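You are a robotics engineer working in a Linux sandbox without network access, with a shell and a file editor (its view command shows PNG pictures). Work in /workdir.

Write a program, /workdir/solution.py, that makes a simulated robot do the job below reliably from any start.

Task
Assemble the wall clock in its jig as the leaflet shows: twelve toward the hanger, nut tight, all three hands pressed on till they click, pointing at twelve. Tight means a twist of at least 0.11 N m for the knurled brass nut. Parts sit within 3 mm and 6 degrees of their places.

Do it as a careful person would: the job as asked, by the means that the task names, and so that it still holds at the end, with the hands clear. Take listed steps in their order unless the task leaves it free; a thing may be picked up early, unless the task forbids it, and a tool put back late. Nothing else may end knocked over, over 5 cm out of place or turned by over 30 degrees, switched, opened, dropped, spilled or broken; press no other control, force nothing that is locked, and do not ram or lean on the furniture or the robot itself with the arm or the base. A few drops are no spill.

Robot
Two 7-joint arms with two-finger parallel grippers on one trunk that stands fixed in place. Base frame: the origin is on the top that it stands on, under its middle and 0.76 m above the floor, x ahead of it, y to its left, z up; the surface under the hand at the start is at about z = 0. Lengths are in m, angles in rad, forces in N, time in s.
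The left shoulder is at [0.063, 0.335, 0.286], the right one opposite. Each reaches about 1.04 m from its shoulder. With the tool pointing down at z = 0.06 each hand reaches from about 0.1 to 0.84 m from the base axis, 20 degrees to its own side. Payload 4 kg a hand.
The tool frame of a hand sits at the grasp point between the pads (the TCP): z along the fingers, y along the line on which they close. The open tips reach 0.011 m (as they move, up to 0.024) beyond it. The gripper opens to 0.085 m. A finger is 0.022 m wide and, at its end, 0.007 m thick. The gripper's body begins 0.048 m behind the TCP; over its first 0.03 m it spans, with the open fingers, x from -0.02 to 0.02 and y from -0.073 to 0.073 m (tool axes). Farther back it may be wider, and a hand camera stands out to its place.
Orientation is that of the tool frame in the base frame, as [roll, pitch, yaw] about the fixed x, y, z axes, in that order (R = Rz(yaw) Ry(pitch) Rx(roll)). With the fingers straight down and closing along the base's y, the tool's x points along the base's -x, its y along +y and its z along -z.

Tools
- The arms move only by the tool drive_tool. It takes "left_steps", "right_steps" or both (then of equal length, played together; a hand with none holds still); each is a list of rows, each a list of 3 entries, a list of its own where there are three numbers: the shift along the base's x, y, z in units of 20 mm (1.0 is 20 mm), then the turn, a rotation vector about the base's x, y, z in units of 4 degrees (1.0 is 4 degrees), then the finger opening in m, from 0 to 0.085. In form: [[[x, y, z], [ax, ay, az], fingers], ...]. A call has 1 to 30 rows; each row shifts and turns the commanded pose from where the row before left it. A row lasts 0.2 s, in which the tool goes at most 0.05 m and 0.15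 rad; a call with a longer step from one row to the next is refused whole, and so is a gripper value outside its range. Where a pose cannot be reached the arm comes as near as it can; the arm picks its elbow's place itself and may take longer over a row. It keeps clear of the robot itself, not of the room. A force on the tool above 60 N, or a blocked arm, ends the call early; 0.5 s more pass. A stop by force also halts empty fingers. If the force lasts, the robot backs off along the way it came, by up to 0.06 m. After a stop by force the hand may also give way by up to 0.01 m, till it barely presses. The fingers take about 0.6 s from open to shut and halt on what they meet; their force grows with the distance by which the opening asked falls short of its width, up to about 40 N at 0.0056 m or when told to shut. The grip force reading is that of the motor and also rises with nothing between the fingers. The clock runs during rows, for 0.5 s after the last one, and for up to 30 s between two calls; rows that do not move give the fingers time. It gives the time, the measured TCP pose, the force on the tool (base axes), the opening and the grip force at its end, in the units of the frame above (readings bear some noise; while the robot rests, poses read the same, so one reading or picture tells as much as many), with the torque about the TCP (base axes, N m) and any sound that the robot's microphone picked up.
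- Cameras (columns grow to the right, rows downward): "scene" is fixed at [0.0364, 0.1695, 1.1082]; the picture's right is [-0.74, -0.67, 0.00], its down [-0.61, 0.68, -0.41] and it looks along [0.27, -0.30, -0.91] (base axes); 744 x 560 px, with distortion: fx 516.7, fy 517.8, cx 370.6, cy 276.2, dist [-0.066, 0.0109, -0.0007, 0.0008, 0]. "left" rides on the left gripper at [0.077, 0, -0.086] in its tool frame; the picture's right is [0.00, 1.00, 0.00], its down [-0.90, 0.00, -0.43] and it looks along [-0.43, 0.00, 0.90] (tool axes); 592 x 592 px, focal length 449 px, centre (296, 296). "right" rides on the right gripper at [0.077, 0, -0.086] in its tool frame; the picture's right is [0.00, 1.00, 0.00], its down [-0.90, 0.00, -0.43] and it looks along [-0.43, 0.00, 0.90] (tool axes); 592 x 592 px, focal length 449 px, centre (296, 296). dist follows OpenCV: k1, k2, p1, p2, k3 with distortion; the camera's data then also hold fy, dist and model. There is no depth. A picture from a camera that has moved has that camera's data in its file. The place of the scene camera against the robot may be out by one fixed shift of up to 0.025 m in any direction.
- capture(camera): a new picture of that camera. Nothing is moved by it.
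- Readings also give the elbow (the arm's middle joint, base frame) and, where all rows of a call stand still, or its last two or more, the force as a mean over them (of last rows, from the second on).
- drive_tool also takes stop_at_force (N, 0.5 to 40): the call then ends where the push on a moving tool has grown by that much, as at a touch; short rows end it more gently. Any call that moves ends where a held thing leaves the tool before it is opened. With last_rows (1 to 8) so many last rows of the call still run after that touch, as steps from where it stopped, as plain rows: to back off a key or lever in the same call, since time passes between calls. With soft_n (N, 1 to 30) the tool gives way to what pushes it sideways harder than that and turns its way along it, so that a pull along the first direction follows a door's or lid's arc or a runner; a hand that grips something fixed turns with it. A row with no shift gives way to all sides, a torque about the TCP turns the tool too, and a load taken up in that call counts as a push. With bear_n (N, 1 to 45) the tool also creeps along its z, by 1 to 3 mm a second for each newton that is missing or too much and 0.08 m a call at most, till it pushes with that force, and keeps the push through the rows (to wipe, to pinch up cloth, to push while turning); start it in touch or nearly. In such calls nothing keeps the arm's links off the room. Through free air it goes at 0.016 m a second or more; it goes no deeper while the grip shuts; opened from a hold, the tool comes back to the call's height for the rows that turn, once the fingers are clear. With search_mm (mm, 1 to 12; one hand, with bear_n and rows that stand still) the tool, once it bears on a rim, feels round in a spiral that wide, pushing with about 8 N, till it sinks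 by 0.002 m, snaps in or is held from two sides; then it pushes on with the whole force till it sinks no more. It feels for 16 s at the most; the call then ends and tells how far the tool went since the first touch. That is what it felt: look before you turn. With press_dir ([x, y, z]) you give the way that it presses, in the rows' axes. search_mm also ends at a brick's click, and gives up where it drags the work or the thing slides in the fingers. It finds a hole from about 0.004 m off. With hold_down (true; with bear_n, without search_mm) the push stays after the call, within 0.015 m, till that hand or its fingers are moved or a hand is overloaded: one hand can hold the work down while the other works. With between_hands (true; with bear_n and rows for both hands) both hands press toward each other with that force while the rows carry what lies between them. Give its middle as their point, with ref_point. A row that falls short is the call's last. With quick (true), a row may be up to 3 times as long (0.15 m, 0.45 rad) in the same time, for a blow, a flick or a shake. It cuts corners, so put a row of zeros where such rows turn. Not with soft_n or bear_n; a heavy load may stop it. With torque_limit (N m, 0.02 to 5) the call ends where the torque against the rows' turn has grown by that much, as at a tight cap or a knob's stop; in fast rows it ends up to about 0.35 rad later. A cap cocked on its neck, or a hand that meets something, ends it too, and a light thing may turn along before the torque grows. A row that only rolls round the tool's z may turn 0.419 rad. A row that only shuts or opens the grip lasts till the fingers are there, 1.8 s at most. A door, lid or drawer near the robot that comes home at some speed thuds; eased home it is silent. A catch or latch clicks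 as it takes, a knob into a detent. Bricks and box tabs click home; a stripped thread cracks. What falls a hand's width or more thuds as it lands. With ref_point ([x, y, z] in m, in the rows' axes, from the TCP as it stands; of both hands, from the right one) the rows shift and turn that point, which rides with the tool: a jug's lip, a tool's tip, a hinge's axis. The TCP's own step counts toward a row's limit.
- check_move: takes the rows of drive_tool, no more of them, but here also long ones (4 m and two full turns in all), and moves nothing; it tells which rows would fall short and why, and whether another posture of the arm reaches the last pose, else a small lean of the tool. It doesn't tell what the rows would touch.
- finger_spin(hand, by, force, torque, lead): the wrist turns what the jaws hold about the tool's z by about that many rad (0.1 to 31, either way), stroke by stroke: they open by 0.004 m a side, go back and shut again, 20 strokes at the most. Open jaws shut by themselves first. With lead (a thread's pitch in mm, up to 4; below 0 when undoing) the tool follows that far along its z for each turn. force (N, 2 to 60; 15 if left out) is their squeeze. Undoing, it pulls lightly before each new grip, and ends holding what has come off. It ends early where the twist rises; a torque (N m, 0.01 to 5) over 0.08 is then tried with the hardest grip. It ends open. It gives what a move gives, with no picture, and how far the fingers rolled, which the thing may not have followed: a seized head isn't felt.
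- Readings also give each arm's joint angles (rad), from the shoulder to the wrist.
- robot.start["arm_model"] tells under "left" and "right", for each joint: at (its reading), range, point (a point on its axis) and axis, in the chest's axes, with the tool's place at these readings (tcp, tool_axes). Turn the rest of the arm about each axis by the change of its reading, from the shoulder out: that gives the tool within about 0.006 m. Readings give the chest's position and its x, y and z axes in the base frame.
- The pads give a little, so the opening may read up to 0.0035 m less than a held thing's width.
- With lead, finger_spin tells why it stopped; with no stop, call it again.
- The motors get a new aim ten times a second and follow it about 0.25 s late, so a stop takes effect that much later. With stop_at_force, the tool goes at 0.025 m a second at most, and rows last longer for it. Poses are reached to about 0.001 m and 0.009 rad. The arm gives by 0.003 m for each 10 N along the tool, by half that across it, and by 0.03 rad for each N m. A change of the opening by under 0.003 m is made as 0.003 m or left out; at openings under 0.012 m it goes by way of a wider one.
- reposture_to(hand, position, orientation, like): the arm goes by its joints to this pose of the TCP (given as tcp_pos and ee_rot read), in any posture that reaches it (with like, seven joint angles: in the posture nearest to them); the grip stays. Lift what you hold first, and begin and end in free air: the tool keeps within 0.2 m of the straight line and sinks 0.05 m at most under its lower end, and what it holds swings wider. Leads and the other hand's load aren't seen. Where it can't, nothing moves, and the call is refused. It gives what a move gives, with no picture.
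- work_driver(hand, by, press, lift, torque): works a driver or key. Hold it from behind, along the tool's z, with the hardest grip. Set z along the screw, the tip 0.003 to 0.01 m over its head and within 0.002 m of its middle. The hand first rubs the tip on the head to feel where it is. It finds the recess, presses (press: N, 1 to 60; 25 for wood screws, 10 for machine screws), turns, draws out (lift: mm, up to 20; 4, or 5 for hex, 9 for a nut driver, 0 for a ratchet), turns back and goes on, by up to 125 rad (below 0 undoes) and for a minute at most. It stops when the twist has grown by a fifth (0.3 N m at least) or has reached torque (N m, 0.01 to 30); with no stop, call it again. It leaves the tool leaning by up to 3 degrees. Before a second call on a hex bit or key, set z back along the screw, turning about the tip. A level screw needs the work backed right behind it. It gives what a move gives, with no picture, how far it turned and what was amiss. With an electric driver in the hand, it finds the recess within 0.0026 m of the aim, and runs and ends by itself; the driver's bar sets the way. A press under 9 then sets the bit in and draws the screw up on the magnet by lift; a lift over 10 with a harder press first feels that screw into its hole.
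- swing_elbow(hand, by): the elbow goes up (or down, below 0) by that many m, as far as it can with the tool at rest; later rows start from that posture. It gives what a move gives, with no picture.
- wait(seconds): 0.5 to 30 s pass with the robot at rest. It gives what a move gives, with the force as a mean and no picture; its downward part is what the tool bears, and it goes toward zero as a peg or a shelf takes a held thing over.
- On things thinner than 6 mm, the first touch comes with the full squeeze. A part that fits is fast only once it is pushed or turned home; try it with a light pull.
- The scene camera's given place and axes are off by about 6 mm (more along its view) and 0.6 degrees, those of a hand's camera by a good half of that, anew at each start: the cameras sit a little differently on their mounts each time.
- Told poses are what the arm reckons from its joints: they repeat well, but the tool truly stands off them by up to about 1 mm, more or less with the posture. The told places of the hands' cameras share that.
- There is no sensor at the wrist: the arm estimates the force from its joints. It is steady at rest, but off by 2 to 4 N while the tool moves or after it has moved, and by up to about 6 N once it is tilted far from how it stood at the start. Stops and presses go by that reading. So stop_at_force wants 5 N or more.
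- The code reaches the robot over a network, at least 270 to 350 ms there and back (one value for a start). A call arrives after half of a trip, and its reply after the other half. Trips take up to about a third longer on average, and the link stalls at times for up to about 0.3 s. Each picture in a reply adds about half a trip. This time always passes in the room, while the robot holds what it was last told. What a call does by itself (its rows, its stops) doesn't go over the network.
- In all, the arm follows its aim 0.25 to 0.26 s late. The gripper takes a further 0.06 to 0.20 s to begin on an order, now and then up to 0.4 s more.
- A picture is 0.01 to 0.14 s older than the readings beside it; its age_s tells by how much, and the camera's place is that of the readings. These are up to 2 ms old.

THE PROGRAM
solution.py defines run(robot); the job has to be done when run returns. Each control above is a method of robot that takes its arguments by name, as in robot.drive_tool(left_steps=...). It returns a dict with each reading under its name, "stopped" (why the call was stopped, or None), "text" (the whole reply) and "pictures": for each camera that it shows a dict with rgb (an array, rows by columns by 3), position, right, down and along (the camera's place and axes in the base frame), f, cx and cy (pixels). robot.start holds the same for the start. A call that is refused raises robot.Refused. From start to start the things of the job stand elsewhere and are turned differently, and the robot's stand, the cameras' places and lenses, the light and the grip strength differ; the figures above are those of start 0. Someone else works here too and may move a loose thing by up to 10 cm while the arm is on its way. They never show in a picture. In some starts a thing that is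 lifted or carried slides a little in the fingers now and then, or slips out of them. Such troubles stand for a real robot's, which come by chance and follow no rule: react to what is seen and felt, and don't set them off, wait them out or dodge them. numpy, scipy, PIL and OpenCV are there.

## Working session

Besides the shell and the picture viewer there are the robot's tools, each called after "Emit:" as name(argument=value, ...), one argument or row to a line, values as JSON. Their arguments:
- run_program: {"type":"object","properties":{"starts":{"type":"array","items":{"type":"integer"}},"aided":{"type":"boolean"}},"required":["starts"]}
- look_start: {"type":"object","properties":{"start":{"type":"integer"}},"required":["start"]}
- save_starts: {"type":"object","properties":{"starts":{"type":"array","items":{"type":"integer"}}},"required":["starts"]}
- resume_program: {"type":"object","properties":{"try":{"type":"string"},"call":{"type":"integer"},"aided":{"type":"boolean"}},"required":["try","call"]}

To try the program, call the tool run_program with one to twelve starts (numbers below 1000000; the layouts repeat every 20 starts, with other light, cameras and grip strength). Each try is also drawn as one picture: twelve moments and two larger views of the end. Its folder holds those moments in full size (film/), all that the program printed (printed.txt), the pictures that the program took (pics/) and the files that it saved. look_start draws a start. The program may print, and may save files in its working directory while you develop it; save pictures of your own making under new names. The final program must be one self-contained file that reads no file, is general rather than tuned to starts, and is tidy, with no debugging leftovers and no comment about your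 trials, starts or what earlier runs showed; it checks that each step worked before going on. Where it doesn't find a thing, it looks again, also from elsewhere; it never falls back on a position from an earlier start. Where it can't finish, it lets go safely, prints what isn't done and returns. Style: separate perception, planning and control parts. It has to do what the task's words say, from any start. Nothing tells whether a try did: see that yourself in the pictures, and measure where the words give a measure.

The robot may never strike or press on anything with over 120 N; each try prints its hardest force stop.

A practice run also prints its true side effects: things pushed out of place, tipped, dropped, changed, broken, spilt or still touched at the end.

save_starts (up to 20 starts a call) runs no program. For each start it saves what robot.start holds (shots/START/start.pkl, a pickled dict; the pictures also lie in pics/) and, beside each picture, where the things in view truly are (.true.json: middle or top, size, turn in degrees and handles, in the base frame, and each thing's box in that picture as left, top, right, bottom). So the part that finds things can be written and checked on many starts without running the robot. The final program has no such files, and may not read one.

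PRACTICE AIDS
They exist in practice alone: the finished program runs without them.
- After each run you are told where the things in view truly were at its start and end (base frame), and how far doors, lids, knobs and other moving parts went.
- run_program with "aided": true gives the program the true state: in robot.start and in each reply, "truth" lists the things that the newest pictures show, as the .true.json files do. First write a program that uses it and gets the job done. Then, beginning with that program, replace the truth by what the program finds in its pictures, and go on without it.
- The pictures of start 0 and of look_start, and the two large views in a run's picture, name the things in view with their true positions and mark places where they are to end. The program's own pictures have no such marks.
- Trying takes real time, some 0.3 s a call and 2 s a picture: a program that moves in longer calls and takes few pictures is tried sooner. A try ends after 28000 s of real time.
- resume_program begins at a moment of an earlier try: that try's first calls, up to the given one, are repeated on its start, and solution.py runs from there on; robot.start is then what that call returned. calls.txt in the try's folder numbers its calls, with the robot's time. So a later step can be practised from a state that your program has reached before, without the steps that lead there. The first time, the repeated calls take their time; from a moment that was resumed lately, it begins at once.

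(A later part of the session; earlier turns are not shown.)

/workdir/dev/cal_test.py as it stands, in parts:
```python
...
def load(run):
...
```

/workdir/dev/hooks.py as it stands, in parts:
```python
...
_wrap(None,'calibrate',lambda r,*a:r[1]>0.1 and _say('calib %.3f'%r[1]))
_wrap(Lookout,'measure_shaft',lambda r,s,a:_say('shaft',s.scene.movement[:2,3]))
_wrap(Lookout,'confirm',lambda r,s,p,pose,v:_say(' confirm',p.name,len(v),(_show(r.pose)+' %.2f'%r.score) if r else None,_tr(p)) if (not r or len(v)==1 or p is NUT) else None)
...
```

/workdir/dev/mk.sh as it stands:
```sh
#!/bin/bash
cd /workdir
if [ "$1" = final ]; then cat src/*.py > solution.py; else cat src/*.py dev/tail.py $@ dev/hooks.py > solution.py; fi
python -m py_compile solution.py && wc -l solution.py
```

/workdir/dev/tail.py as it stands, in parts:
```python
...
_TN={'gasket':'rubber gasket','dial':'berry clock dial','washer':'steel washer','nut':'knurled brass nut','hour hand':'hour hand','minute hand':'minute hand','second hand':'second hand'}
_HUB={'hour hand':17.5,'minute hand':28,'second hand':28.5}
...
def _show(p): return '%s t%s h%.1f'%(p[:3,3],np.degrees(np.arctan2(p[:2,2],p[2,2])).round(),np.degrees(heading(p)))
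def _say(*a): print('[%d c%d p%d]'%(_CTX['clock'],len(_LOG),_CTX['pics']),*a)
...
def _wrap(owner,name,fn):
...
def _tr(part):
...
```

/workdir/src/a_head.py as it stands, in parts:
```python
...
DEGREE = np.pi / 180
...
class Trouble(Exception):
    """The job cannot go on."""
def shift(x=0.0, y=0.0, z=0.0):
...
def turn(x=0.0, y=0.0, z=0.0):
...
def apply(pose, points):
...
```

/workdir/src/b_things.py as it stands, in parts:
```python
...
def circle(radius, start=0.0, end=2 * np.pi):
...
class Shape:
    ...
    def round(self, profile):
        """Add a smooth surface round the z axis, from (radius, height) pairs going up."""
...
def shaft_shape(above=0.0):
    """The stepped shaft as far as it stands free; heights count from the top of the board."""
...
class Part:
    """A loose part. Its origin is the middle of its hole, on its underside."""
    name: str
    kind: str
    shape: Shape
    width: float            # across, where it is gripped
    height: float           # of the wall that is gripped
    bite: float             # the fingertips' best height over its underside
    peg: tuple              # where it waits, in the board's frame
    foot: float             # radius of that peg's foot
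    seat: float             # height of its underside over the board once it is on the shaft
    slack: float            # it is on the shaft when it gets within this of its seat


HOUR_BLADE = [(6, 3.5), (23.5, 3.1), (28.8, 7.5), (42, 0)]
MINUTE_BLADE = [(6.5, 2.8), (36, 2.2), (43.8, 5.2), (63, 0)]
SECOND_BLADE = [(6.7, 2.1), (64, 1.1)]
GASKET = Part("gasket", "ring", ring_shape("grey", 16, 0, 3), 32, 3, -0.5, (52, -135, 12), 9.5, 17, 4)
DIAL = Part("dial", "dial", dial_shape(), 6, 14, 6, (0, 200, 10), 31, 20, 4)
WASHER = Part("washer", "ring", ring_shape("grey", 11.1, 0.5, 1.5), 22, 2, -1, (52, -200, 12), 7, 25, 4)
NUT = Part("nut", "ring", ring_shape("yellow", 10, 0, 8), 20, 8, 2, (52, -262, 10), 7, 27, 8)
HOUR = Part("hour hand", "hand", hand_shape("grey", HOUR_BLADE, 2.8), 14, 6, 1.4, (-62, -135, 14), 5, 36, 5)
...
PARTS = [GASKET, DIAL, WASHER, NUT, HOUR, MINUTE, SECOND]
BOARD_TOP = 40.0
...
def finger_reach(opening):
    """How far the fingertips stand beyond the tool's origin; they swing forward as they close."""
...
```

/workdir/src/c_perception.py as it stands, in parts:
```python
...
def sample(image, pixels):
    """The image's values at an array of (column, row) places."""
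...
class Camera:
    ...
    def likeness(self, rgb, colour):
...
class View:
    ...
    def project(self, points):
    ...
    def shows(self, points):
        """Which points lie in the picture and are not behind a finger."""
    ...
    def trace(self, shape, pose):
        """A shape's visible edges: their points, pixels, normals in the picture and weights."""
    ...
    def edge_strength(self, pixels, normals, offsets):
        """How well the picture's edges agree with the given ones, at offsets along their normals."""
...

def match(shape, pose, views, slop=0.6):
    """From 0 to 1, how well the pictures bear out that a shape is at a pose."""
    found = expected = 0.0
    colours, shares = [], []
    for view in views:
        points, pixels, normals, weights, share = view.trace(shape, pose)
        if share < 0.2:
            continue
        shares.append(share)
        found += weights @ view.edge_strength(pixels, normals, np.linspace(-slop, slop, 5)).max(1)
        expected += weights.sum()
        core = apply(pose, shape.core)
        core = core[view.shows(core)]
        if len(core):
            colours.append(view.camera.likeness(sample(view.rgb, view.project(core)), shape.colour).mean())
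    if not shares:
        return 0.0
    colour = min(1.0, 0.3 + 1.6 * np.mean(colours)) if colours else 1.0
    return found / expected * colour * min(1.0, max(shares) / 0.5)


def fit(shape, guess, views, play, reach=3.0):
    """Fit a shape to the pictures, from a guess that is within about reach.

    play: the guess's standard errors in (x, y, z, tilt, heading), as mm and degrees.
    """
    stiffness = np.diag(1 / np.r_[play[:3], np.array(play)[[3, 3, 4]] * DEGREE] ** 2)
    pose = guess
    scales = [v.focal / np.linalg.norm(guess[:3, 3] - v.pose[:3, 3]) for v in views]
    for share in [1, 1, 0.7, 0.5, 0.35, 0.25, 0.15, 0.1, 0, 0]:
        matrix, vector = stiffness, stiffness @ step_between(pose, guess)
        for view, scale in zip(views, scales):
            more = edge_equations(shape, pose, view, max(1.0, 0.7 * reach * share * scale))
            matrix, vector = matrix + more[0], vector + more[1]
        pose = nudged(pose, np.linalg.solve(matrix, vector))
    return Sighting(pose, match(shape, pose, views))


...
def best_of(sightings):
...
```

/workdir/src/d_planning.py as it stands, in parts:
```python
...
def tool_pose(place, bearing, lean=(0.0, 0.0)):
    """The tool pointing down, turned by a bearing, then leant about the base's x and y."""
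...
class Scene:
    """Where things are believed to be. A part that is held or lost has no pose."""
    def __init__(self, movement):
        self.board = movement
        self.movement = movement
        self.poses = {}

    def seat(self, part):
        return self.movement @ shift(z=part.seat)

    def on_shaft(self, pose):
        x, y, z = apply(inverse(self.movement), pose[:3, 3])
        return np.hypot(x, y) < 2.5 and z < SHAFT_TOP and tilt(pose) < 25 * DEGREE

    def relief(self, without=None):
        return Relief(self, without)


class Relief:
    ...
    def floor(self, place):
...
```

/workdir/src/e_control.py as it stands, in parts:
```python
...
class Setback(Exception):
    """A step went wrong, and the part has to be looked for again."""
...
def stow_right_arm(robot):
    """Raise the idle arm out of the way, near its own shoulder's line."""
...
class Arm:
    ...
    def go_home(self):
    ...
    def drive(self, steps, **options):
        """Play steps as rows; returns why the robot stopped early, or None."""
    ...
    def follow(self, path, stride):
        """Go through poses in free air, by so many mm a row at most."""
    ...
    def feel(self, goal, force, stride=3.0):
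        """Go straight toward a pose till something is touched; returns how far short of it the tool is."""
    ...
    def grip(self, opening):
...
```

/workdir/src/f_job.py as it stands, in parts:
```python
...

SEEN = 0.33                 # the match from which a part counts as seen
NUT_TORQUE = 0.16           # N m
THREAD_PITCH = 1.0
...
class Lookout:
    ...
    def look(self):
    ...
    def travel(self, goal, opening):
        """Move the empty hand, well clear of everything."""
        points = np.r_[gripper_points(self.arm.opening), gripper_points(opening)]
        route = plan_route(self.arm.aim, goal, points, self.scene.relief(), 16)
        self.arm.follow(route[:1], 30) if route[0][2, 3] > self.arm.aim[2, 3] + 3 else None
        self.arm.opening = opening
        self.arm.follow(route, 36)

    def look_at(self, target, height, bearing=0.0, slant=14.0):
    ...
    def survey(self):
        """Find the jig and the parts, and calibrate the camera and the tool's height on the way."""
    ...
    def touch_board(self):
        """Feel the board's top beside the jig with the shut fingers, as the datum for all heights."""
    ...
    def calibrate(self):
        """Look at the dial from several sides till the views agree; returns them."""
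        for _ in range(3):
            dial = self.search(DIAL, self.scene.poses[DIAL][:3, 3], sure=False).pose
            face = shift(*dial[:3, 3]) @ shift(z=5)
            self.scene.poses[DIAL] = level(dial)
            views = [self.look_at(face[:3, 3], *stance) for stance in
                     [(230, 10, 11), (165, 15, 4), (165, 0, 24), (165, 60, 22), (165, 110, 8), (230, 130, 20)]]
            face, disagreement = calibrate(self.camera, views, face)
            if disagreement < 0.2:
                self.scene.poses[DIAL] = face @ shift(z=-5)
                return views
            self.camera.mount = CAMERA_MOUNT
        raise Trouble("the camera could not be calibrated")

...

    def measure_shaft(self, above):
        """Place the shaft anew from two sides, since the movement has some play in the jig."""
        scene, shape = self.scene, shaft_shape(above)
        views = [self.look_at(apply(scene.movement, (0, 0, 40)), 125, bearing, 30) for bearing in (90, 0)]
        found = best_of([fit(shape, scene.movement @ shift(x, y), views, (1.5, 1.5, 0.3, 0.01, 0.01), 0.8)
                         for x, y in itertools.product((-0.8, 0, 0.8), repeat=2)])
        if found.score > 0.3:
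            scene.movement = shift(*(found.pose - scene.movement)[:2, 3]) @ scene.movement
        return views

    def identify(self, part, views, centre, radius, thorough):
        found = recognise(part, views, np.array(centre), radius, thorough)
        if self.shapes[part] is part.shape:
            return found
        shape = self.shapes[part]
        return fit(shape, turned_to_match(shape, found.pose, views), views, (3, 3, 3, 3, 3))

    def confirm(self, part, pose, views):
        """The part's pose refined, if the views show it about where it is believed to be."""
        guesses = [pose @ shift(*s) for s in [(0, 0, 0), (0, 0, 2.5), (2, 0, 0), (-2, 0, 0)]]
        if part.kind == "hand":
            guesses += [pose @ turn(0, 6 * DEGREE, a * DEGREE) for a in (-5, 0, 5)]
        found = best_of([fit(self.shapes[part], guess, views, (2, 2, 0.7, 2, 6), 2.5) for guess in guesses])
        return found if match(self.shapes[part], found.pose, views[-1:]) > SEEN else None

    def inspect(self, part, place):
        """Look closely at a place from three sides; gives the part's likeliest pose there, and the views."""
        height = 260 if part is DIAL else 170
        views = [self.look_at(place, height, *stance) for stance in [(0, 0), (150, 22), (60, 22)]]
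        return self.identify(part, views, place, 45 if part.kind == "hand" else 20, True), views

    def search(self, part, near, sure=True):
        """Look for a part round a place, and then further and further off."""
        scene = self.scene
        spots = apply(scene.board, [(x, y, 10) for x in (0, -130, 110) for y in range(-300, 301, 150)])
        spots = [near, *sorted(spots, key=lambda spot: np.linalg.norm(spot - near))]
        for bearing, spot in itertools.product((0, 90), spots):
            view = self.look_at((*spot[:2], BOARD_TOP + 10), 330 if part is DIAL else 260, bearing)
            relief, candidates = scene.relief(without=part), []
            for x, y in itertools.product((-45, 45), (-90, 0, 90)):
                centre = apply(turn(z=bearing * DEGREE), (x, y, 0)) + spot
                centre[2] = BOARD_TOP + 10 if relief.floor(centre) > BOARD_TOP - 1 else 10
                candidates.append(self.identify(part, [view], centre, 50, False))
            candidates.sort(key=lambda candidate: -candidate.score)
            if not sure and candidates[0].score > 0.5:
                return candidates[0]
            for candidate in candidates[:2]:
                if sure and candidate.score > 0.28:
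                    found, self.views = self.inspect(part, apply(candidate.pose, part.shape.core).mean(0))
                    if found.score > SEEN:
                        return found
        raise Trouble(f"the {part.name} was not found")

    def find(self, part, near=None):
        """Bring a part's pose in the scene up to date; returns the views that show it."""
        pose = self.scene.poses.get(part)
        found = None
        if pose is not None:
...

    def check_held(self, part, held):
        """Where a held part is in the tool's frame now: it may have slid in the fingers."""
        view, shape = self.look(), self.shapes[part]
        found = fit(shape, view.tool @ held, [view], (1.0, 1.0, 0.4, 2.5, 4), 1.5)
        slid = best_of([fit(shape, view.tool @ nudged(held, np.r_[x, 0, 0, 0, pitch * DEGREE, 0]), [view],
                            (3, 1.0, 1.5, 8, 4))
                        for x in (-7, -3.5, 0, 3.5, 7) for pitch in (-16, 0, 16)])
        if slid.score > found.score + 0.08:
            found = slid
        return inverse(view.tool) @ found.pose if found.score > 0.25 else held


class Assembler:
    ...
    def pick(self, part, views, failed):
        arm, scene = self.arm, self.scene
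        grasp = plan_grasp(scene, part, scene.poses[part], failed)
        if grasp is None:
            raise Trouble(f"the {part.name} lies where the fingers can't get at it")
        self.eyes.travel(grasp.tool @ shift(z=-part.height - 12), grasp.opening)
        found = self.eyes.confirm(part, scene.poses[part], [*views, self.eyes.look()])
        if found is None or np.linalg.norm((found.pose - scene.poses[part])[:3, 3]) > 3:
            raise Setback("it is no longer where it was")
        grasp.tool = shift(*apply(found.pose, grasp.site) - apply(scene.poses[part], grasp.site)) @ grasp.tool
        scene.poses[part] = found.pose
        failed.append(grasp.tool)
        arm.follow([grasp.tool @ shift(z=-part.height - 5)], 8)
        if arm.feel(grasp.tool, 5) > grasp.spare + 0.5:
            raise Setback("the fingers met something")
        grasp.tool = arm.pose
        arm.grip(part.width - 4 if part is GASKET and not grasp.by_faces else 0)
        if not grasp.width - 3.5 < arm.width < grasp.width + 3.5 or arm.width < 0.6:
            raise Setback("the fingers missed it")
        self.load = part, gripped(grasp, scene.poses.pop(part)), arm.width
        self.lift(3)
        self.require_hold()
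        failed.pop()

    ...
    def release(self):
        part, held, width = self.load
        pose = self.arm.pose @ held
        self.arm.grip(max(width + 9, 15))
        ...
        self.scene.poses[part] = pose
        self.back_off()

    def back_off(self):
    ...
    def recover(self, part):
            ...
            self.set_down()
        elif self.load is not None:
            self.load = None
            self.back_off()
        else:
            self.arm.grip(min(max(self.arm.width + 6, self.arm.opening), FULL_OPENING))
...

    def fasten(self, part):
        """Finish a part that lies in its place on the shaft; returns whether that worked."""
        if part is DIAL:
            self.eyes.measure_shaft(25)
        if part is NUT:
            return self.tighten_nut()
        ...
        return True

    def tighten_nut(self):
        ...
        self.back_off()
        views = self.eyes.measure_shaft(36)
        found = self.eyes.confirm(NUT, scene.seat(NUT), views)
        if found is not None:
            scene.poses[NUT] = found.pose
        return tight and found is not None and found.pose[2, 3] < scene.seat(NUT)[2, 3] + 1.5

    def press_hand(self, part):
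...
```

```bash
cd /workdir && python - <<'E'
import re
p='src/c_perception.py'; s=open(p).read()
a=s.index('def match('); b=s.index('def fit(')
s=s[:a]+'''def match(shape, pose, views, slop=0.6):
    """From 0 to 1, how well the pictures bear out a shape at a pose, in its edges' worst direction."""
    found = expected = 0.0
    colours, shares = [], []
    for view in views:
        points, pixels, normals, weights, share = view.trace(shape, pose)
        if share < 0.2:
            continue
        shares.append(share)
        support = view.edge_strength(pixels, normals, np.linspace(-slop, slop, 5)).max(1)
        facing = weights[:, None] * (normals @ circle(1, 0, np.pi)[::4].T) ** 2
        found += weights.sum() * (support @ facing / (facing.sum(0) + 0.01 * weights.sum())).min()
        expected += weights.sum()
        core = apply(pose, shape.core)
        core = core[view.shows(core)]
        if len(core):
            colours.append(view.camera.likeness(sample(view.rgb, view.project(core)), shape.colour).mean())
    if not shares:
        return 0.0
    colour = min(1.0, 0.3 + 1.6 * np.mean(colours)) if colours else 1.0
    return found / expected * colour * min(1.0, max(shares) / 0.5)


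'''+s[b:]
open(p,'w').write(s)

p='src/d_planning.py'; s=open(p).read()
s=s.replace('''        self.poses = {}

    def seat(self, part):''','''        self.poses = {}
        self.last_seen = {}

    def lose(self, part, place):
        self.poses.pop(part, None)
        self.last_seen[part] = np.array(place)

    def seat(self, part):''')
s=s.replace('''    def relief(self, without=None):''','''    def stack_height(self):
        """How far up the shaft is covered, over the board."""
        return max([GASKET.seat] + [pose[2, 3] - BOARD_TOP + part.height
                                    for part, pose in self.poses.items() if self.on_shaft(pose)])

    def relief(self, without=None):''')
open(p,'w').write(s)

p='src/b_things.py'; s=open(p).read()
s=s.replace('''    slack: float            # it is on the shaft when it gets within this of its seat
''','''    slack: float            # it is on the shaft when it gets within this of its seat

    def middle(self, pose):
        return apply(pose, self.shape.core).mean(0)
''')
open(p,'w').write(s)

p='src/f_job.py'; s=open(p).read()
s=s.replace("SEEN = 0.33                 # the match from which a part counts as seen\n","SEEN = 0.3                  # the match from which a thing counts as seen\nBORNE_OUT = 0.2             # the same, where touch has told already where it is\n")
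s=s.replace('''        self.arm.follow(route[:1], 30) if route[0][2, 3] > self.arm.aim[2, 3] + 3 else None
''','''        if route[0][2, 3] > self.arm.aim[2, 3] + 3:
            self.arm.follow(route[:1], 30)
''')
s=s.replace('''            dial = self.search(DIAL, self.scene.poses[DIAL][:3, 3], sure=False).pose
''','''            dial = next(self.candidates(DIAL, self.scene.poses[DIAL][:3, 3], 0.45)).pose
''')
a=s.index('    def measure_shaft('); b=s.index('    def identify(')
s=s[:a]+'''    def measure_shaft(self):
        """Look at the shaft from two sides and place it anew: the movement has some play in the jig."""
        scene, above = self.scene, self.scene.stack_height()
        views = [self.look_at(apply(scene.movement, (0, 0, 35)), 125, bearing, 30) for bearing in (90, 0)]
        if above < HOUR.seat + HOUR.height + 1:
            shape = shaft_shape(above)
            found = best_of([fit(shape, scene.movement @ shift(x, y), views, (1.5, 1.5, 0.3, 0.01, 0.01), 0.8)
                             for x, y in itertools.product((-0.8, 0, 0.8), repeat=2)])
            if found.score > BORNE_OUT:
                scene.movement = shift(*(found.pose - scene.movement)[:2, 3]) @ scene.movement
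        return views

'''+s[b:]
a=s.index('    def confirm('); b=s.index('    def check_held(')
s=s[:a]+'''    def confirm(self, part, pose, views):
        """The best fit of a part about where it is believed to be."""
        guesses = [pose @ shift(*s) for s in [(0, 0, 0), (0, 0, 2.5), (0, 0, -2.5), (2, 0, 0), (-2, 0, 0)]]
        if part.kind == "hand":
            guesses += [pose @ turn(0, 6 * DEGREE, a * DEGREE) for a in (-5, 0, 5)]
        play = (2, 2, 0.7, 2, 6) if len(views) == 1 else (2, 2, 2, 4, 6)
        return best_of([fit(self.shapes[part], guess, views, play, 2.5) for guess in guesses])

    def inspect(self, part, place):
        """Look closely at a place from three sides; gives the part's likeliest pose there, and the views."""
        height = 260 if part is DIAL else 170
        views = [self.look_at(place, height, *stance) for stance in [(150, 22), (60, 22), (0, 0)]]
        return self.identify(part, views, place, 45 if part.kind == "hand" else 20, True), views

    def candidates(self, part, near, least):
        """Sightings that may be the part, from round a place and then from further and further off."""
        scene = self.scene
        spots = apply(scene.board, [(x, y, 10) for x in (0, -130, 110) for y in range(-300, 301, 150)])
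        spots = [near, *sorted(spots, key=lambda spot: np.linalg.norm(spot - near))]
        for bearing, spot in itertools.product((0, 90), spots):
            view = self.look_at((*spot[:2], BOARD_TOP + 10), 330 if part is DIAL else 260, bearing)
            relief, sightings = scene.relief(without=part), []
            for x, y in itertools.product((-45, 45), (-90, 0, 90)):
                centre = apply(turn(z=bearing * DEGREE), (x, y, 0)) + spot
                centre[2] = BOARD_TOP + 10 if relief.floor(centre) > BOARD_TOP - 1 else 10
                sightings.append(self.identify(part, [view], centre, 50, False))
            sightings.sort(key=lambda sighting: -sighting.score)
            yield from (sighting for sighting in sightings[:2] if sighting.score > least)
        raise Trouble(f"the {part.name} was not found")

    def find(self, part):
        """Bring a part's pose in the scene up to date; returns the views that show it."""
        scene = self.scene
        if part in scene.poses:
            pose = scene.poses[part]
            if scene.on_shaft(pose):
                views, least = self.measure_shaft(), BORNE_OUT
            else:
                views, least = [self.look_at(part.middle(pose), 230 if part is DIAL else 150)], SEEN + 0.1
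            found = self.confirm(part, pose, views)
            if found.score > least:
                scene.poses[part] = found.pose
                return views
            scene.lose(part, part.middle(pose))
        for candidate in self.candidates(part, scene.last_seen[part], BORNE_OUT):
            found, views = self.inspect(part, part.middle(candidate.pose))
            if found.score > SEEN:
                scene.poses[part] = found.pose
                return views

'''+s[b:]
s=s.replace("found.score > 0.25 else held","found.score > BORNE_OUT else held")
s=s.replace('''        found = self.eyes.confirm(part, scene.poses[part], [*views, self.eyes.look()])
        if found is None or np.linalg.norm((found.pose - scene.poses[part])[:3, 3]) > 3:
            raise Setback("it is no longer where it was")
''','''        near = self.eyes.look()
        found = self.eyes.confirm(part, scene.poses[part], [*views, near])
        moved = np.linalg.norm((found.pose - scene.poses[part])[:3, 3]) > 3
        if moved or match(self.eyes.shapes[part], found.pose, [near]) < BORNE_OUT:
            scene.lose(part, part.middle(scene.poses[part]))
            raise Setback("it is no longer where it was")
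''')
s=s.replace('''        elif self.load is not None:
            self.load = None
''','''        elif self.load is not None:
            self.scene.lose(part, part.middle(self.arm.pose @ self.load[1]))
            self.load = None
''')
s=s.replace('''        if part is DIAL:
            self.eyes.measure_shaft(25)
''','')
s=s.replace('''        views = self.eyes.measure_shaft(36)
        found = self.eyes.confirm(NUT, scene.seat(NUT), views)
        if found is not None:
            scene.poses[NUT] = found.pose
        return tight and found is not None and found.pose[2, 3] < scene.seat(NUT)[2, 3] + 1.5
''','''        self.eyes.find(NUT)
        return tight and scene.poses[NUT][2, 3] < scene.seat(NUT)[2, 3] + 1.5
''')
s=s.replace('''        self.back_off()
        self.eyes.find(NUT)''','''        scene.poses[NUT] = shift(z=arm.pose[2, 3] - grip[2, 3]) @ scene.poses[NUT]
        self.back_off()
        self.eyes.find(NUT)''')
open(p,'w').write(s)

p='dev/tail.py'; s=open(p).read()
s=s.replace("lambda r,s,a:_say('shaft',s.scene.movement[:2,3]))","lambda r,s:_say('shaft',s.scene.movement[:2,3].round(2).tolist()))")
s=re.sub(r"_wrap\(Lookout,'confirm'.*\n","_wrap(Lookout,'confirm',lambda r,s,p,pose,v:_say(' confirm',p.name,len(v),_show(r.pose)+' %.2f'%r.score,_tr(p)) if (r.score<0.45 or s.scene.on_shaft(r.pose) or len(v)>2) else None)\n",s)
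open(p,'w').write(s)
E
cat dev/hooks.py; dev/mk.sh
```

```text
_wrap(Lookout,'survey',lambda r,s:_say('survey mov',_show(s.scene.movement),'board h%.2f'%np.degrees(heading(s.scene.board)),'datum %.2f'%s.arm.datum,'mount',(s.camera.mount-CAMERA_MOUNT)[:3,3],'off',np.mean(s.arm.offsets,0),'cast',s.camera.cast*100))
_wrap(None,'calibrate',lambda r,*a:r[1]>0.1 and _say('calib %.3f'%r[1]))
_wrap(Lookout,'measure_shaft',lambda r,s,a:_say('shaft',s.scene.movement[:2,3]))
_wrap(Lookout,'confirm',lambda r,s,p,pose,v:_say(' confirm',p.name,len(v),(_show(r.pose)+' %.2f'%r.score) if r else None,_tr(p)) if (not r or len(v)==1 or p is NUT) else None)
_wrap(Lookout,'inspect',lambda r,s,p,pl:_say(' inspect',p.name,_show(r[0].pose),'%.2f'%r[0].score,_tr(p)))
_wrap(Lookout,'check_held',lambda r,s,p,h:np.linalg.norm(step_between(h,r)*[1,1,1,20,20,20])>0.8 and _say(' held',p.name,step_between(h,r)[:3],np.degrees(step_between(h,r)[3:]),_tr(p)))
_wrap(None,'plan_grasp',lambda r,sc,p,*a:(not r or r.cost>0.5) and _say(' grasp',p.name,r and (r.tool[:3,3],np.degrees(np.hstack(bearing_and_lean(r.tool))),'cost %.1f open %.0f spare %.1f'%(r.cost,r.opening,r.spare),r.site,r.by_faces)))
_wrap(Arm,'feel',lambda r,s,g,f,*a:r>1 and _say('  feel',f,'short %.1f'%r,'F',s.reply['left_force']))
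_wrap(None,'plan_set_down',lambda r,sc,p,h,*a:_say(' set down',_show(r@h),np.degrees(np.hstack(bearing_and_lean(r)))))
_run=run
def run(robot):
    try: _run(_Spy(robot))
    except Exception: traceback.print_exc(file=__import__('sys').stdout)
    _say('end cpu %.0f'%time.process_time())
    pickle.dump((dict(robot.start,pictures={}),_LOG),open('log.pkl','wb'))
1465 solution.py
```

```bash
cd /workdir && python - <<'E'
import re
p='dev/hooks.py'; s=open(p).read()
s=s.replace("lambda r,s,a:_say('shaft',s.scene.movement[:2,3]))","lambda r,s:_say('shaft %.2f %.2f'%tuple(s.scene.movement[:2,3])))")
s=re.sub(r"_wrap\(Lookout,'confirm'.*\n","_wrap(Lookout,'confirm',lambda r,s,p,pose,v:_say(' confirm',p.name,len(v),_show(r.pose)+' %.2f'%r.score,_tr(p)) if (r.score<0.45 or s.scene.on_shaft(r.pose) or len(v)>2) else None)\n",s)
open(p,'w').write(s)
E
dev/mk.sh
```

```text
1465 solution.py
```

Emit:
run_program(
  starts=[113],
  aided=true,
)

```text
start 113: the program ran to its end; ended at 581 s after 207 calls; force stops 0; side effects: none; picture: runs/016_start113/film.png
truly, at the start (base frame, m): rubber gasket middle [0.357, -0.105, 0.054], turned -90.0 degrees; berry clock dial middle [0.305, 0.23, 0.057], turned -55.0 degrees; steel washer middle [0.357, -0.17, 0.053], turned -90.0 degrees; knurled brass nut middle [0.357, -0.232, 0.054], turned -90.0 degrees; hour hand middle [0.261, -0.105, 0.057], turned -90.0 degrees; minute hand middle [0.271, -0.169, 0.057], turned -90.0 degrees; second hand middle [0.272, -0.232, 0.058], turned -90.0 degrees; drying box plug middle [0.42, -0.548, 0.16], turned -180.0 degrees; press screw middle [0.72, 0.22, 0.203], turned to 0.0 degrees (shut 0.0, open 1620.0); drying box door middle [0.501, -0.176, 0.127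], turned to 0.0 degrees (shut 0.0, open 110.0); leaflet middle [0.63, -0.215, 0.373], turned -90.0 degrees; press ram middle [0.72, 0.2, 0.101], slid to 0.0 (shut 0.0, open 0.036); press plate middle [0.72, 0.2, 0.069], slid to -0.0 (shut 0.0, open 0.014); drying box knob middle [0.494, -0.354, 0.08], turned to -35.0 degrees (shut -35.0, open 35.0); clock movement middle [0.318, 0.03, 0.066], turned -90.0 degrees; clock work board middle [0.305, 0.03, 0.03], turned -90.0 degrees
truly, at the end (base frame, m): berry clock dial middle [0.305, 0.029, 0.067], turned -91.0 degrees; steel washer middle [0.304, 0.03, 0.066], turned -82.0 degrees; knurled brass nut middle [0.305, 0.03, 0.071], turned -103.0 degrees; hour hand middle [0.322, 0.03, 0.079], turned -90.0 degrees; minute hand middle [0.333, 0.029, 0.085], turned -90.0 degrees; second hand middle [0.333, 0.03, 0.092], turned -89.0 degrees; clock work board middle [0.305, 0.03, 0.03], turned -90.0 degrees; leaflet middle [0.63, -0.215, 0.373], turned -90.0 degrees; drying box door middle [0.501, -0.176, 0.127], turned to 0.0 degrees (shut 0.0, open 110.0)
truly, parts that move: press screw turns from 0 (shut) to 1620 (open) degrees: 0 at the start, 0 to 0 on the way, 0 at the end; drying box door turns from 0 (shut) to 110 (open) degrees: 0 at the start, 0 to 0 on the way, 0 at the end; press ram slides from 0 (shut) to 36 (open) mm: 0 at the start, 0 to 0 on the way, 0 at the end; press plate slides from 0 (shut) to 14 (open) mm: -0 at the start, -0 to -0 on the way, -0 at the end; drying box knob turns from -35 (shut) to 35 (open) degrees: -35 at the start, -35 to -35 on the way, -35 at the end
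1 p36]   feel 5 short 4.9 F [-1.2, 1.0, 2.0]
[231 c118 p38] shaft 305.23 27.33
[231 c118 p38]  confirm nut 2 [305.3  27.5  72.6] t[1. 0.] h-0.6 0.52  TRUE [305.  29.] z73 h0 t0
[287 c122 p38]   !! finger_spin None ['fingers rolled: 12.566', 'strokes: 5'] [0.3057, 0.0305, 0.096] 0.0312 [ 0.2  0.8 -1.1  2.   0.9  1.   2.8]
[345 c123 p38]   !! finger_spin None ['fingers rolled: 12.566', 'strokes: 5'] [0.3057, 0.0301, 0.095] 0.0308 [ 0.2  0.9 -1.2  2.   0.9  1.   2.7]
[403 c124 p38]   !! finger_spin None ['fingers rolled: 12.566', 'strokes: 5'] [0.305, 0.0296, 0.0938] 0.0308 [ 0.2  0.9 -1.2  2.   1.   1.   2.7]
[423 c125 p38]   !! finger_spin the twist at the wrist rose to the torque asked for ['fingers rolled: 0.192', 'strokes: 2'] [0.3051, 0.0296, 0.0939] 0.0308 [ 0.5  0.6 -0.5  2.   0.4  0.7  0.5]
[433 c131 p40] shaft 304.78 27.97
[433 c131 p40]  confirm nut 2 [304.7  27.9  66.7] t[1. 1.] h-0.5 0.37  TRUE [305.  30.] z67 h-13 t0
[455 c144 p44]   feel 5 short 2.6 F [-0.2, 0.4, 0.5]
[468 c150 p46] shaft 304.78 27.97
[468 c150 p46]  confirm hour hand 2 [304.7  28.3  77.1] t[ 6. -1.] h-1.5 0.45  TRUE [304.5  30.3] z74 h-1 t6
[480 c155 p46]   !! drive_tool stopped in row 13 (left hand): the force on the tool changed by as much as was asked; the commanded pose now lies on the row's line, as far along as the tool got ['heard: snap'] [0.3052, 0.0287, 0.1058] 0.0076 
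[480 c155 p46]   feel 24 short 14.2 F [-0.6, 0.3, 2.1]
[517 c175 p52] shaft 304.78 27.97
[517 c175 p52]  confirm minute hand 2 [304.7  28.   82.8] t[6. 0.] h0.4 0.56  TRUE [305.  30.] z78 h0 t6
[528 c180 p52]   !! drive_tool stopped in row 13 (left hand): the force on the tool changed by as much as was asked; the commanded pose now lies on the row's line, as far along as the tool got ['heard: snap'] [0.3058, 0.0295, 0.1117] 0.0084 
[528 c180 p52]   feel 24 short 14.1 F [-0.6, 1.0, 3.0]
[550 c192 p56]  held second hand [0.1 0.1 0.1] [0.3 2.7 0.1]  TRUE [303.5  30. ] z99 h0 t2
[566 c200 p58] shaft 304.78 27.97
[566 c200 p58]  confirm second hand 2 [304.4  27.5  87.7] t[2. 2.] h1.4 0.50  TRUE [304.5  29. ] z83 h2 t6
[573 c204 p58]   feel 5 short 1.2 F [-0.1, -0.1, 1.5]
[577 c205 p58]   !! drive_tool stopped in row 12 (left hand): the force on the tool changed by as much as was asked; the commanded pose now lies on the row's line, as far along as the tool got ['heard: snap'] [0.3049, 0.0303, 0.1198] 0.0 
[577 c205 p58]   feel 24 short 14.2 F [0.0, 1.2, 2.6]
The clock is assembled.
[580 c207 p58] end cpu 50
```

```bash
cd /workdir; head -22 runs/016_start113/printed.txt | cut -c1-200
```

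```text
[14 c6 p1]   feel 5 short 11.9 F [-1.0, 0.7, 0.7]
[17 c8 p1]   feel 5 short 12.0 F [-0.7, -0.1, 0.6]
[62 c32 p12] survey mov [305.1  28.2  40. ] t[0. 0.] h-0.1 board h0.03 datum 0.07 mount [ 4.7 -1.  -6.9] off [ 0.  -1.7 -0.3] cast [2.3 5.5]
[73 c41 p15]  held gasket [-0.4 -0.2  0.1] [ 2.3 -0.6 -0. ]  TRUE [ 357. -105.] z61 h0 t3
[83 c44 p16]   feel 5 short 1.4 F [-0.3, -0.1, 2.3]
[96 c51 p18] shaft 305.04 27.83
[96 c51 p18]  confirm gasket 2 [305.1  27.7  56.8] t[-0.  0.] h-0.8 0.46  TRUE [305.  30.] z57 h-1 t0
[113 c61 p21]  held dial [ 0.8 -0.9 -0.3] [ 0.2  0.3 -0.3]  TRUE [305. 229.] z60 h35 t0
[137 c71 p24] shaft 305.53 27.75
[137 c71 p24]  confirm dial 2 [305.7  27.4  60. ] t[-0. -0.] h-0.3 0.73  TRUE [306.  29.] z60 h0 t0
washer: the fingers missed it; trying again
[169 c89 p29]  held washer [-0.6 -0.1  0. ] [ 1.8 -0.2 -0.1]  TRUE [ 357. -170.] z61 h0 t3
[180 c92 p30]   feel 5 short 1.2 F [-0.1, 0.5, 1.8]
[193 c99 p32] shaft 305.68 27.52
[193 c99 p32]  confirm washer 2 [305.8  27.5  65.4] t[-3.  2.] h9.8 0.46  TRUE [306.  29.] z65 h9 t0
[218 c111 p36]   feel 5 short 4.9 F [-1.2, 1.0, 2.0]
[231 c118 p38] shaft 305.23 27.33
[231 c118 p38]  confirm nut 2 [305.3  27.5  72.6] t[1. 0.] h-0.6 0.52  TRUE [305.  29.] z73 h0 t0
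[287 c122 p38]   !! finger_spin None ['fingers rolled: 12.566', 'strokes: 5'] [0.3057, 0.0305, 0.096] 0.0312 [ 0.2  0.8 -1.1  2.   0.9  1.   2.8]
[345 c123 p38]   !! finger_spin None ['fingers rolled: 12.566', 'strokes: 5'] [0.3057, 0.0301, 0.095] 0.0308 [ 0.2  0.9 -1.2  2.   0.9  1.   2.7]
[403 c124 p38]   !! finger_spin None ['fingers rolled: 12.566', 'strokes: 5'] [0.305, 0.0296, 0.0938] 0.0308 [ 0.2  0.9 -1.2  2.   1.   1.   2.7]
[423 c125 p38]   !! finger_spin the twist at the wrist rose to the torque asked for ['fingers rolled: 0.192', 'strokes: 2'] [0.3051, 0.0296, 0.0939] 0.0308 [ 0.5  0.6 -0.5  2.   0.4  0.7  0.5]
```

View /workdir/runs/016_start113/film.png

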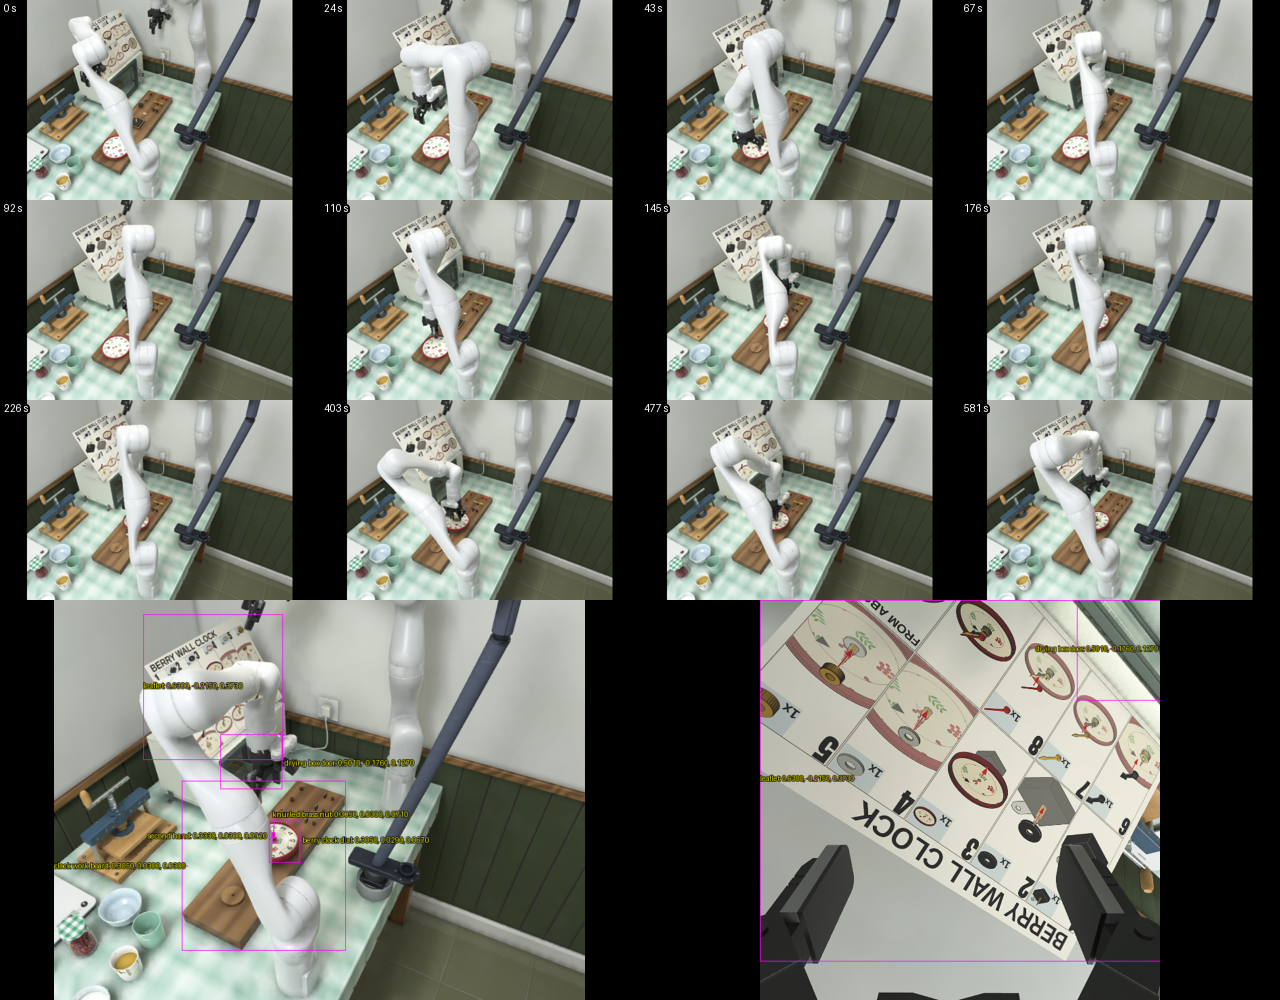

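```bash
cd /workdir && cat > dev/calls.py <<'E'
import sys,pickle,glob,numpy as np
np.set_printoptions(precision=1,suppress=True,linewidth=250)
st,L=pickle.load(open(glob.glob('/workdir/runs/%s/log.pkl'%sys.argv[1])[0],'rb')); pic=0
for i,(n,kw,r) in enumerate(L,1):
    pic+=len(r['pictures'])
    if int(sys.argv[2])<=i<=int(sys.argv[3]):
        if n=='capture': print(i,'pic',pic); continue
        rows=kw.get('left_steps',[])
        print(i,n[:6],'%.0fs'%r['clock'],len(rows),{k:v for k,v in kw.items() if k not in('left_steps','like','hand')} or '',1000*np.array(r['left_tcp_pos']),'ask %.1f'%(rows[-1][2]*1000) if rows else '','w %.1f'%(1000*r['left_width']),'f',r['left_finger_force'],'F',r['left_force'],(r['stopped'] or '')[:50],np.array(r['left_joint angles']) if len(sys.argv)>4 else '')
E
python dev/calls.py 016_start113 72 90; python dev/calls.py 016_start113 119 127 q
```

```text
72 drive_ 142s 9  [ 399.9 -169.8  109. ] ask 85.0 w 84.8 f 0.0 F [0.4, 0.7, 0.9]  
73 pic 25
74 drive_ 145s 3  [ 356.4 -170.3   89.7] ask 36.0 w 36.4 f 0.1 F [-0.7, -0.6, 1.1]  
75 pic 26
76 drive_ 146s 1  [ 356.3 -170.4   82.3] ask 36.0 w 36.4 f 0.0 F [0.2, 0.4, 1.5]  
77 drive_ 148s 3 {'stop_at_force': 5} [ 356.3 -170.3   75.6] ask 36.0 w 36.4 f 0.0 F [-0.3, 0.3, 1.7]  
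78 drive_ 154s 2  [ 356.7 -172.9   79.5] ask 0.0 w 13.2 f 35.7 F [-0.6, -1.6, 4.1]  
79 drive_ 156s 2  [ 356.6 -172.9   79.6] ask 19.2 w 19.2 f 0.0 F [-0.1, 0.4, -0.1]  
80 drive_ 157s 3  [ 356.8 -170.5   97.6] ask 19.2 w 19.2 f 0.1 F [-1.0, 0.4, -0.6]  
81 drive_ 160s 2  [ 401.1 -169.   110.5] ask 85.0 w 85.3 f 0.0 F [-0.5, -0.2, 0.6]  
82 pic 27
83 drive_ 163s 3  [ 356.3 -169.8   90.9] ask 36.0 w 36.4 f 0.0 F [-0.6, 0.7, 0.4]  
84 pic 28
85 drive_ 165s 2  [ 356.7 -170.1   81.6] ask 36.0 w 36.4 f 0.0 F [-0.9, 0.3, 1.5]  
86 drive_ 166s 3 {'stop_at_force': 5} [ 357.  -170.5   74.8] ask 36.0 w 36.4 f 0.0 F [0.0, 0.2, 0.9]  
87 drive_ 168s 2  [ 356.9 -170.5   74.8] ask 0.0 w 22.8 f 36.2 F [-0.3, 0.2, 1.0]  
88 drive_ 169s 2  [ 356.6 -170.5   84.8] ask 0.0 w 22.8 f 35.8 F [0.3, 1.3, -0.2]  
89 pic 29
90 drive_ 176s 22  [304.4  28.6 120.7] ask 0.0 w 22.8 f 35.8 F [-0.5, 0.2, -0.2]  
119 drive_ 233s 1  [316.2  29.8 126.3] ask 85.0 w 85.3 f 0.0 F [-0.8, -0.2, -0.6]  [ 0.6  0.5 -0.4  1.9  0.2  0.8  2. ]
120 drive_ 238s 16  [305.5  28.8 120.4] ask 32.0 w 32.3 f 0.0 F [-0.8, -0.5, 0.9]  [ 1.   0.4  0.1  2.  -0.1  0.7  0.6]
121 drive_ 240s 8 {'stop_at_force': 5} [305.6  29.   97.3] ask 32.0 w 32.3 f 0.0 F [-1.1, -0.2, 0.4]  [ 1.   0.5  0.1  2.  -0.1  0.7  0.6]
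122 finger 288s 0 {'by': 12.566370614359172, 'lead': 1.0, 'torque': 0.16} [305.7  30.5  96. ]  w 31.2 f 0.1 F [-1.2, 0.6, 0.4]  [ 0.2  0.8 -1.1  2.   0.9  1.   2.8]
123 finger 345s 0 {'by': 12.566370614359172, 'lead': 1.0, 'torque': 0.16} [305.7  30.1  95. ]  w 30.8 f 0.0 F [-0.6, 0.4, 0.1]  [ 0.2  0.9 -1.2  2.   0.9  1.   2.7]
124 finger 403s 0 {'by': 12.566370614359172, 'lead': 1.0, 'torque': 0.16} [305.   29.6  93.8]  w 30.8 f 0.0 F [0.0, -0.3, -0.3]  [ 0.2  0.9 -1.2  2.   1.   1.   2.7]
125 finger 424s 0 {'by': 12.566370614359172, 'lead': 1.0, 'torque': 0.16} [305.1  29.6  93.9]  w 30.8 f 0.0 F [-0.8, 1.1, 0.0] the twist at the wrist rose to the torque asked fo [ 0.5  0.6 -0.5  2.   0.4  0.7  0.5]
126 drive_ 425s 3  [305.2  29.1 116.1] ask 30.8 w 30.8 f 0.0 F [-0.7, 0.5, -0.8]  [ 0.5  0.5 -0.5  2.   0.4  0.8  0.6]
127 drive_ 427s 1  [304.8  29.3 126.1] ask 30.8 w 30.8 f 0.0 F [-0.8, 0.4, -1.1]  [ 0.5  0.5 -0.5  2.   0.3  0.8  0.6]
```

```bash
cd /workdir && grep -n -i -A3 "washer gripped\|LOST" runs/013_start100/printed.txt | cut -c1-220 | head -40; tail -32 runs/013_start100/calls.txt | cut -c1-200
```

```text
18:washer gripped t 84.5 p [0.3569, -0.12, 0.0753] rot [ 0.   0.2 -0.1] F [0.2, 0.1, 0.6] w 0.022 gf 25.3 stop  []
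19-      >> 27_washer_grip steel washer [0.357, -0.12, 0.053] -90.0 2 [0.052, 0.055]
20-      >> 28_washer_lift steel washer [0.357, -0.12, 0.1] -90.0 2 [0.098, 0.101]
21-   !! 89.6 stopped in row 5 (left hand): the held thing left the tool; the commanded pose is now the measured one [] [0.3238 0.0085 0.1215]
--
23:LOST in carry t 89.6 p [0.3238, 0.0085, 0.1215] rot [-0.2  0.1 -0.1] F [1.5, -0.1, 1.1] w 0.0 gf 21.0 stop stopped in row 5 (left hand): the held thing left the tool; the comman []
24:washer gripped t 102.4 p [0.3368, -0.0428, 0.0659] rot [-0.3  0.  -0.1] F [-0.3, -0.3, 6.2] w 0.0 gf 16.2 stop  []
25-      >> 33_washer_grip steel washer [0.336, -0.037, 0.041] -90.0 0 [0.04, 0.042]
26-   !! 104.3 stopped in row 3 (left hand): the held thing left the tool; the commanded pose is now the measured one [] [ 0.3364 -0.0408  0.0742]
27:LOST t 105.5 p [0.336, -0.0408, 0.124] rot [-0.1  0.1 -0. ] F [1.2, 0.3, -0.1] w 0.0 gf 19.1 stop  []
28:washer gripped t 118.2 p [0.3366, -0.0383, 0.0657] rot [-0.2  0.  -0.1] F [-1.2, 1.1, 7.9] w 0.0 gf 16.2 stop  []
29-      >> 38_washer_grip steel washer [0.337, -0.032, 0.041] -90.0 0 [0.04, 0.042]
30-   !! 119.9 stopped in row 3 (left hand): the held thing left the tool; the commanded pose is now the measured one [] [ 0.3364 -0.0364  0.0741]
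31:LOST t 121.2 p [0.3368, -0.0364, 0.1238] rot [-0.1  0.  -0. ] F [-0.1, -0.2, -0.6] w 0.0 gf 20.4 stop  []
32:washer gripped t 133.5 p [0.3374, -0.0321, 0.0745] rot [ 0.   0.1 -0.1] F [0.8, 0.5, -0.2] w 0.0 gf 19.0 stop  []
33:LOST t 136.7 p [0.3373, -0.0313, 0.1329] rot [-0.1  0.1 -0.1] F [1.2, 0.3, -0.2] w 0.0 gf 19.0 stop  []
34-GAVE UP
88 105.9 s capture
89 107.9 s drive_tool
90 109.7 s drive_tool
91 110.0 s capture
92 111.2 s drive_tool
93 112.6 s drive_tool
94 113.0 s capture
95 114.4 s drive_tool
96 114.7 s capture
97 116.5 s drive_tool
98 118.2 s drive_tool
99 118.5 s capture
100 119.9 s drive_tool
101 121.2 s drive_tool
102 121.5 s capture
103 123.3 s drive_tool
104 125.1 s drive_tool
105 125.4 s capture
106 126.6 s drive_tool
107 128.1 s drive_tool
108 128.4 s capture
109 129.8 s drive_tool
110 130.1 s capture
111 131.9 s drive_tool
112 133.5 s drive_tool
113 133.9 s capture
114 135.5 s drive_tool
115 136.7 s drive_tool
116 137.0 s capture
117 139.1 s drive_tool
118 140.5 s drive_tool
119 140.8 s capture
```

```bash
cd /workdir && cat > dev/x_common.py <<'E'

class Lab(Assembler):
    """Experiments from the truth, with no survey."""
    def setup(s,home=True):
        if home: stow_right_arm(s.robot); s.arm.go_home()
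        s.eyes.look(); t=_TRUTH['clock work board']; s.eyes.scene=Scene(shift(t['centre'][0]*1000,t['centre'][1]*1000-1.7,40))
        s.scene.poses={p:s.scene.board@shift(*p.peg) for p in PARTS}
    def true(s,part):
        s.eyes.look(); t=_TRUTH[_TN[part.name]]; a=np.radians(t['yaw']+90); c=np.array(t['centre'][:2])*1000-_HUB.get(part.name,0)*np.array([np.cos(a),np.sin(a)])
        return shift(c[0],c[1]-1.7,t['foot_top_z'][0]*1000)@turn(z=a)
    def st(s): return 'p%s w%.1f f%.0f F%s'%(s.arm.pose[:3,3],s.arm.width,s.arm.reply['left_finger_force'],s.arm.reply['left_force'])
E
cat > dev/x1.py <<'E'
def run(robot):
    L=Lab(robot); L.setup(); arm=L.arm; L.eyes.touch_board(); part=WASHER
    spot=apply(L.scene.board,(0,-85,0))
    def go(p,stride=10,lean=(0,0)):
        try: arm.follow([tool_pose(p,0,lean)],stride)
        except Setback as e: _say('   ',e)
    p=L.scene.poses.pop(part)[:3,3]
    L.eyes.travel(tool_pose(p+(0,0,45),0),32); go(p+(0,0,finger_reach(22)-2.5)); arm.grip(0); _say('peg',L.st()); go(p+(0,0,45)); go(spot+(0,0,57),30)
    go(spot+(0,0,finger_reach(22)+0.5)); arm.grip(30); go(spot+(0,0,45))
    for name,opening,push,ask,pitch,bear in [('A',27,0,19,0,0),('B',27,0,0,0,0),('C',27,3,19,0,0),('D',27,-1,19,0,0),('E',27,0,19,20,0),('F',27,3,19,20,0),('G',27,0,19,0,8),('H',27,6,19,0,0),('I',27,0,19,40,0),('J',27,0,19,0,20)]:
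        p=L.true(part)[:3,3]; lean=(0,pitch*DEGREE); arm.opening=opening
        a=pitch*DEGREE; r=finger_reach(opening)
        corner=np.array([r*np.sin(a)-(11*np.cos(a)-2 if pitch else 0),0,r*np.cos(a)+11*np.sin(a)])
        go(p+corner+(0,0,15),20,lean); go(p+corner+(0,0,3),10,lean); sh=arm.feel(tool_pose(p+corner-(0,0,6),0,lean),5,1); s0=L.st()
        if push: arm.drive([np.array([0,0,-push,0,0,0.])])
        if bear:
            arm.drive([np.zeros(6)]*3,bear_n=bear); arm.opening=ask; arm.drive([np.zeros(6)]*4,bear_n=bear); arm.aim=arm.pose
        else: arm.grip(ask)
        s1=L.st(); go(p+corner+(0,0,10),5,lean); L.true(part); _say(name,'short %.1f'%sh,'|',s1,'| w%.1f'%arm.width,_tr(part))
        go(p+corner+(0,0,1),5,lean); arm.grip(32); go(p+(0,0,48))
E
dev/mk.sh dev/x_common.py dev/x1.py
```

```text
1496 solution.py
```

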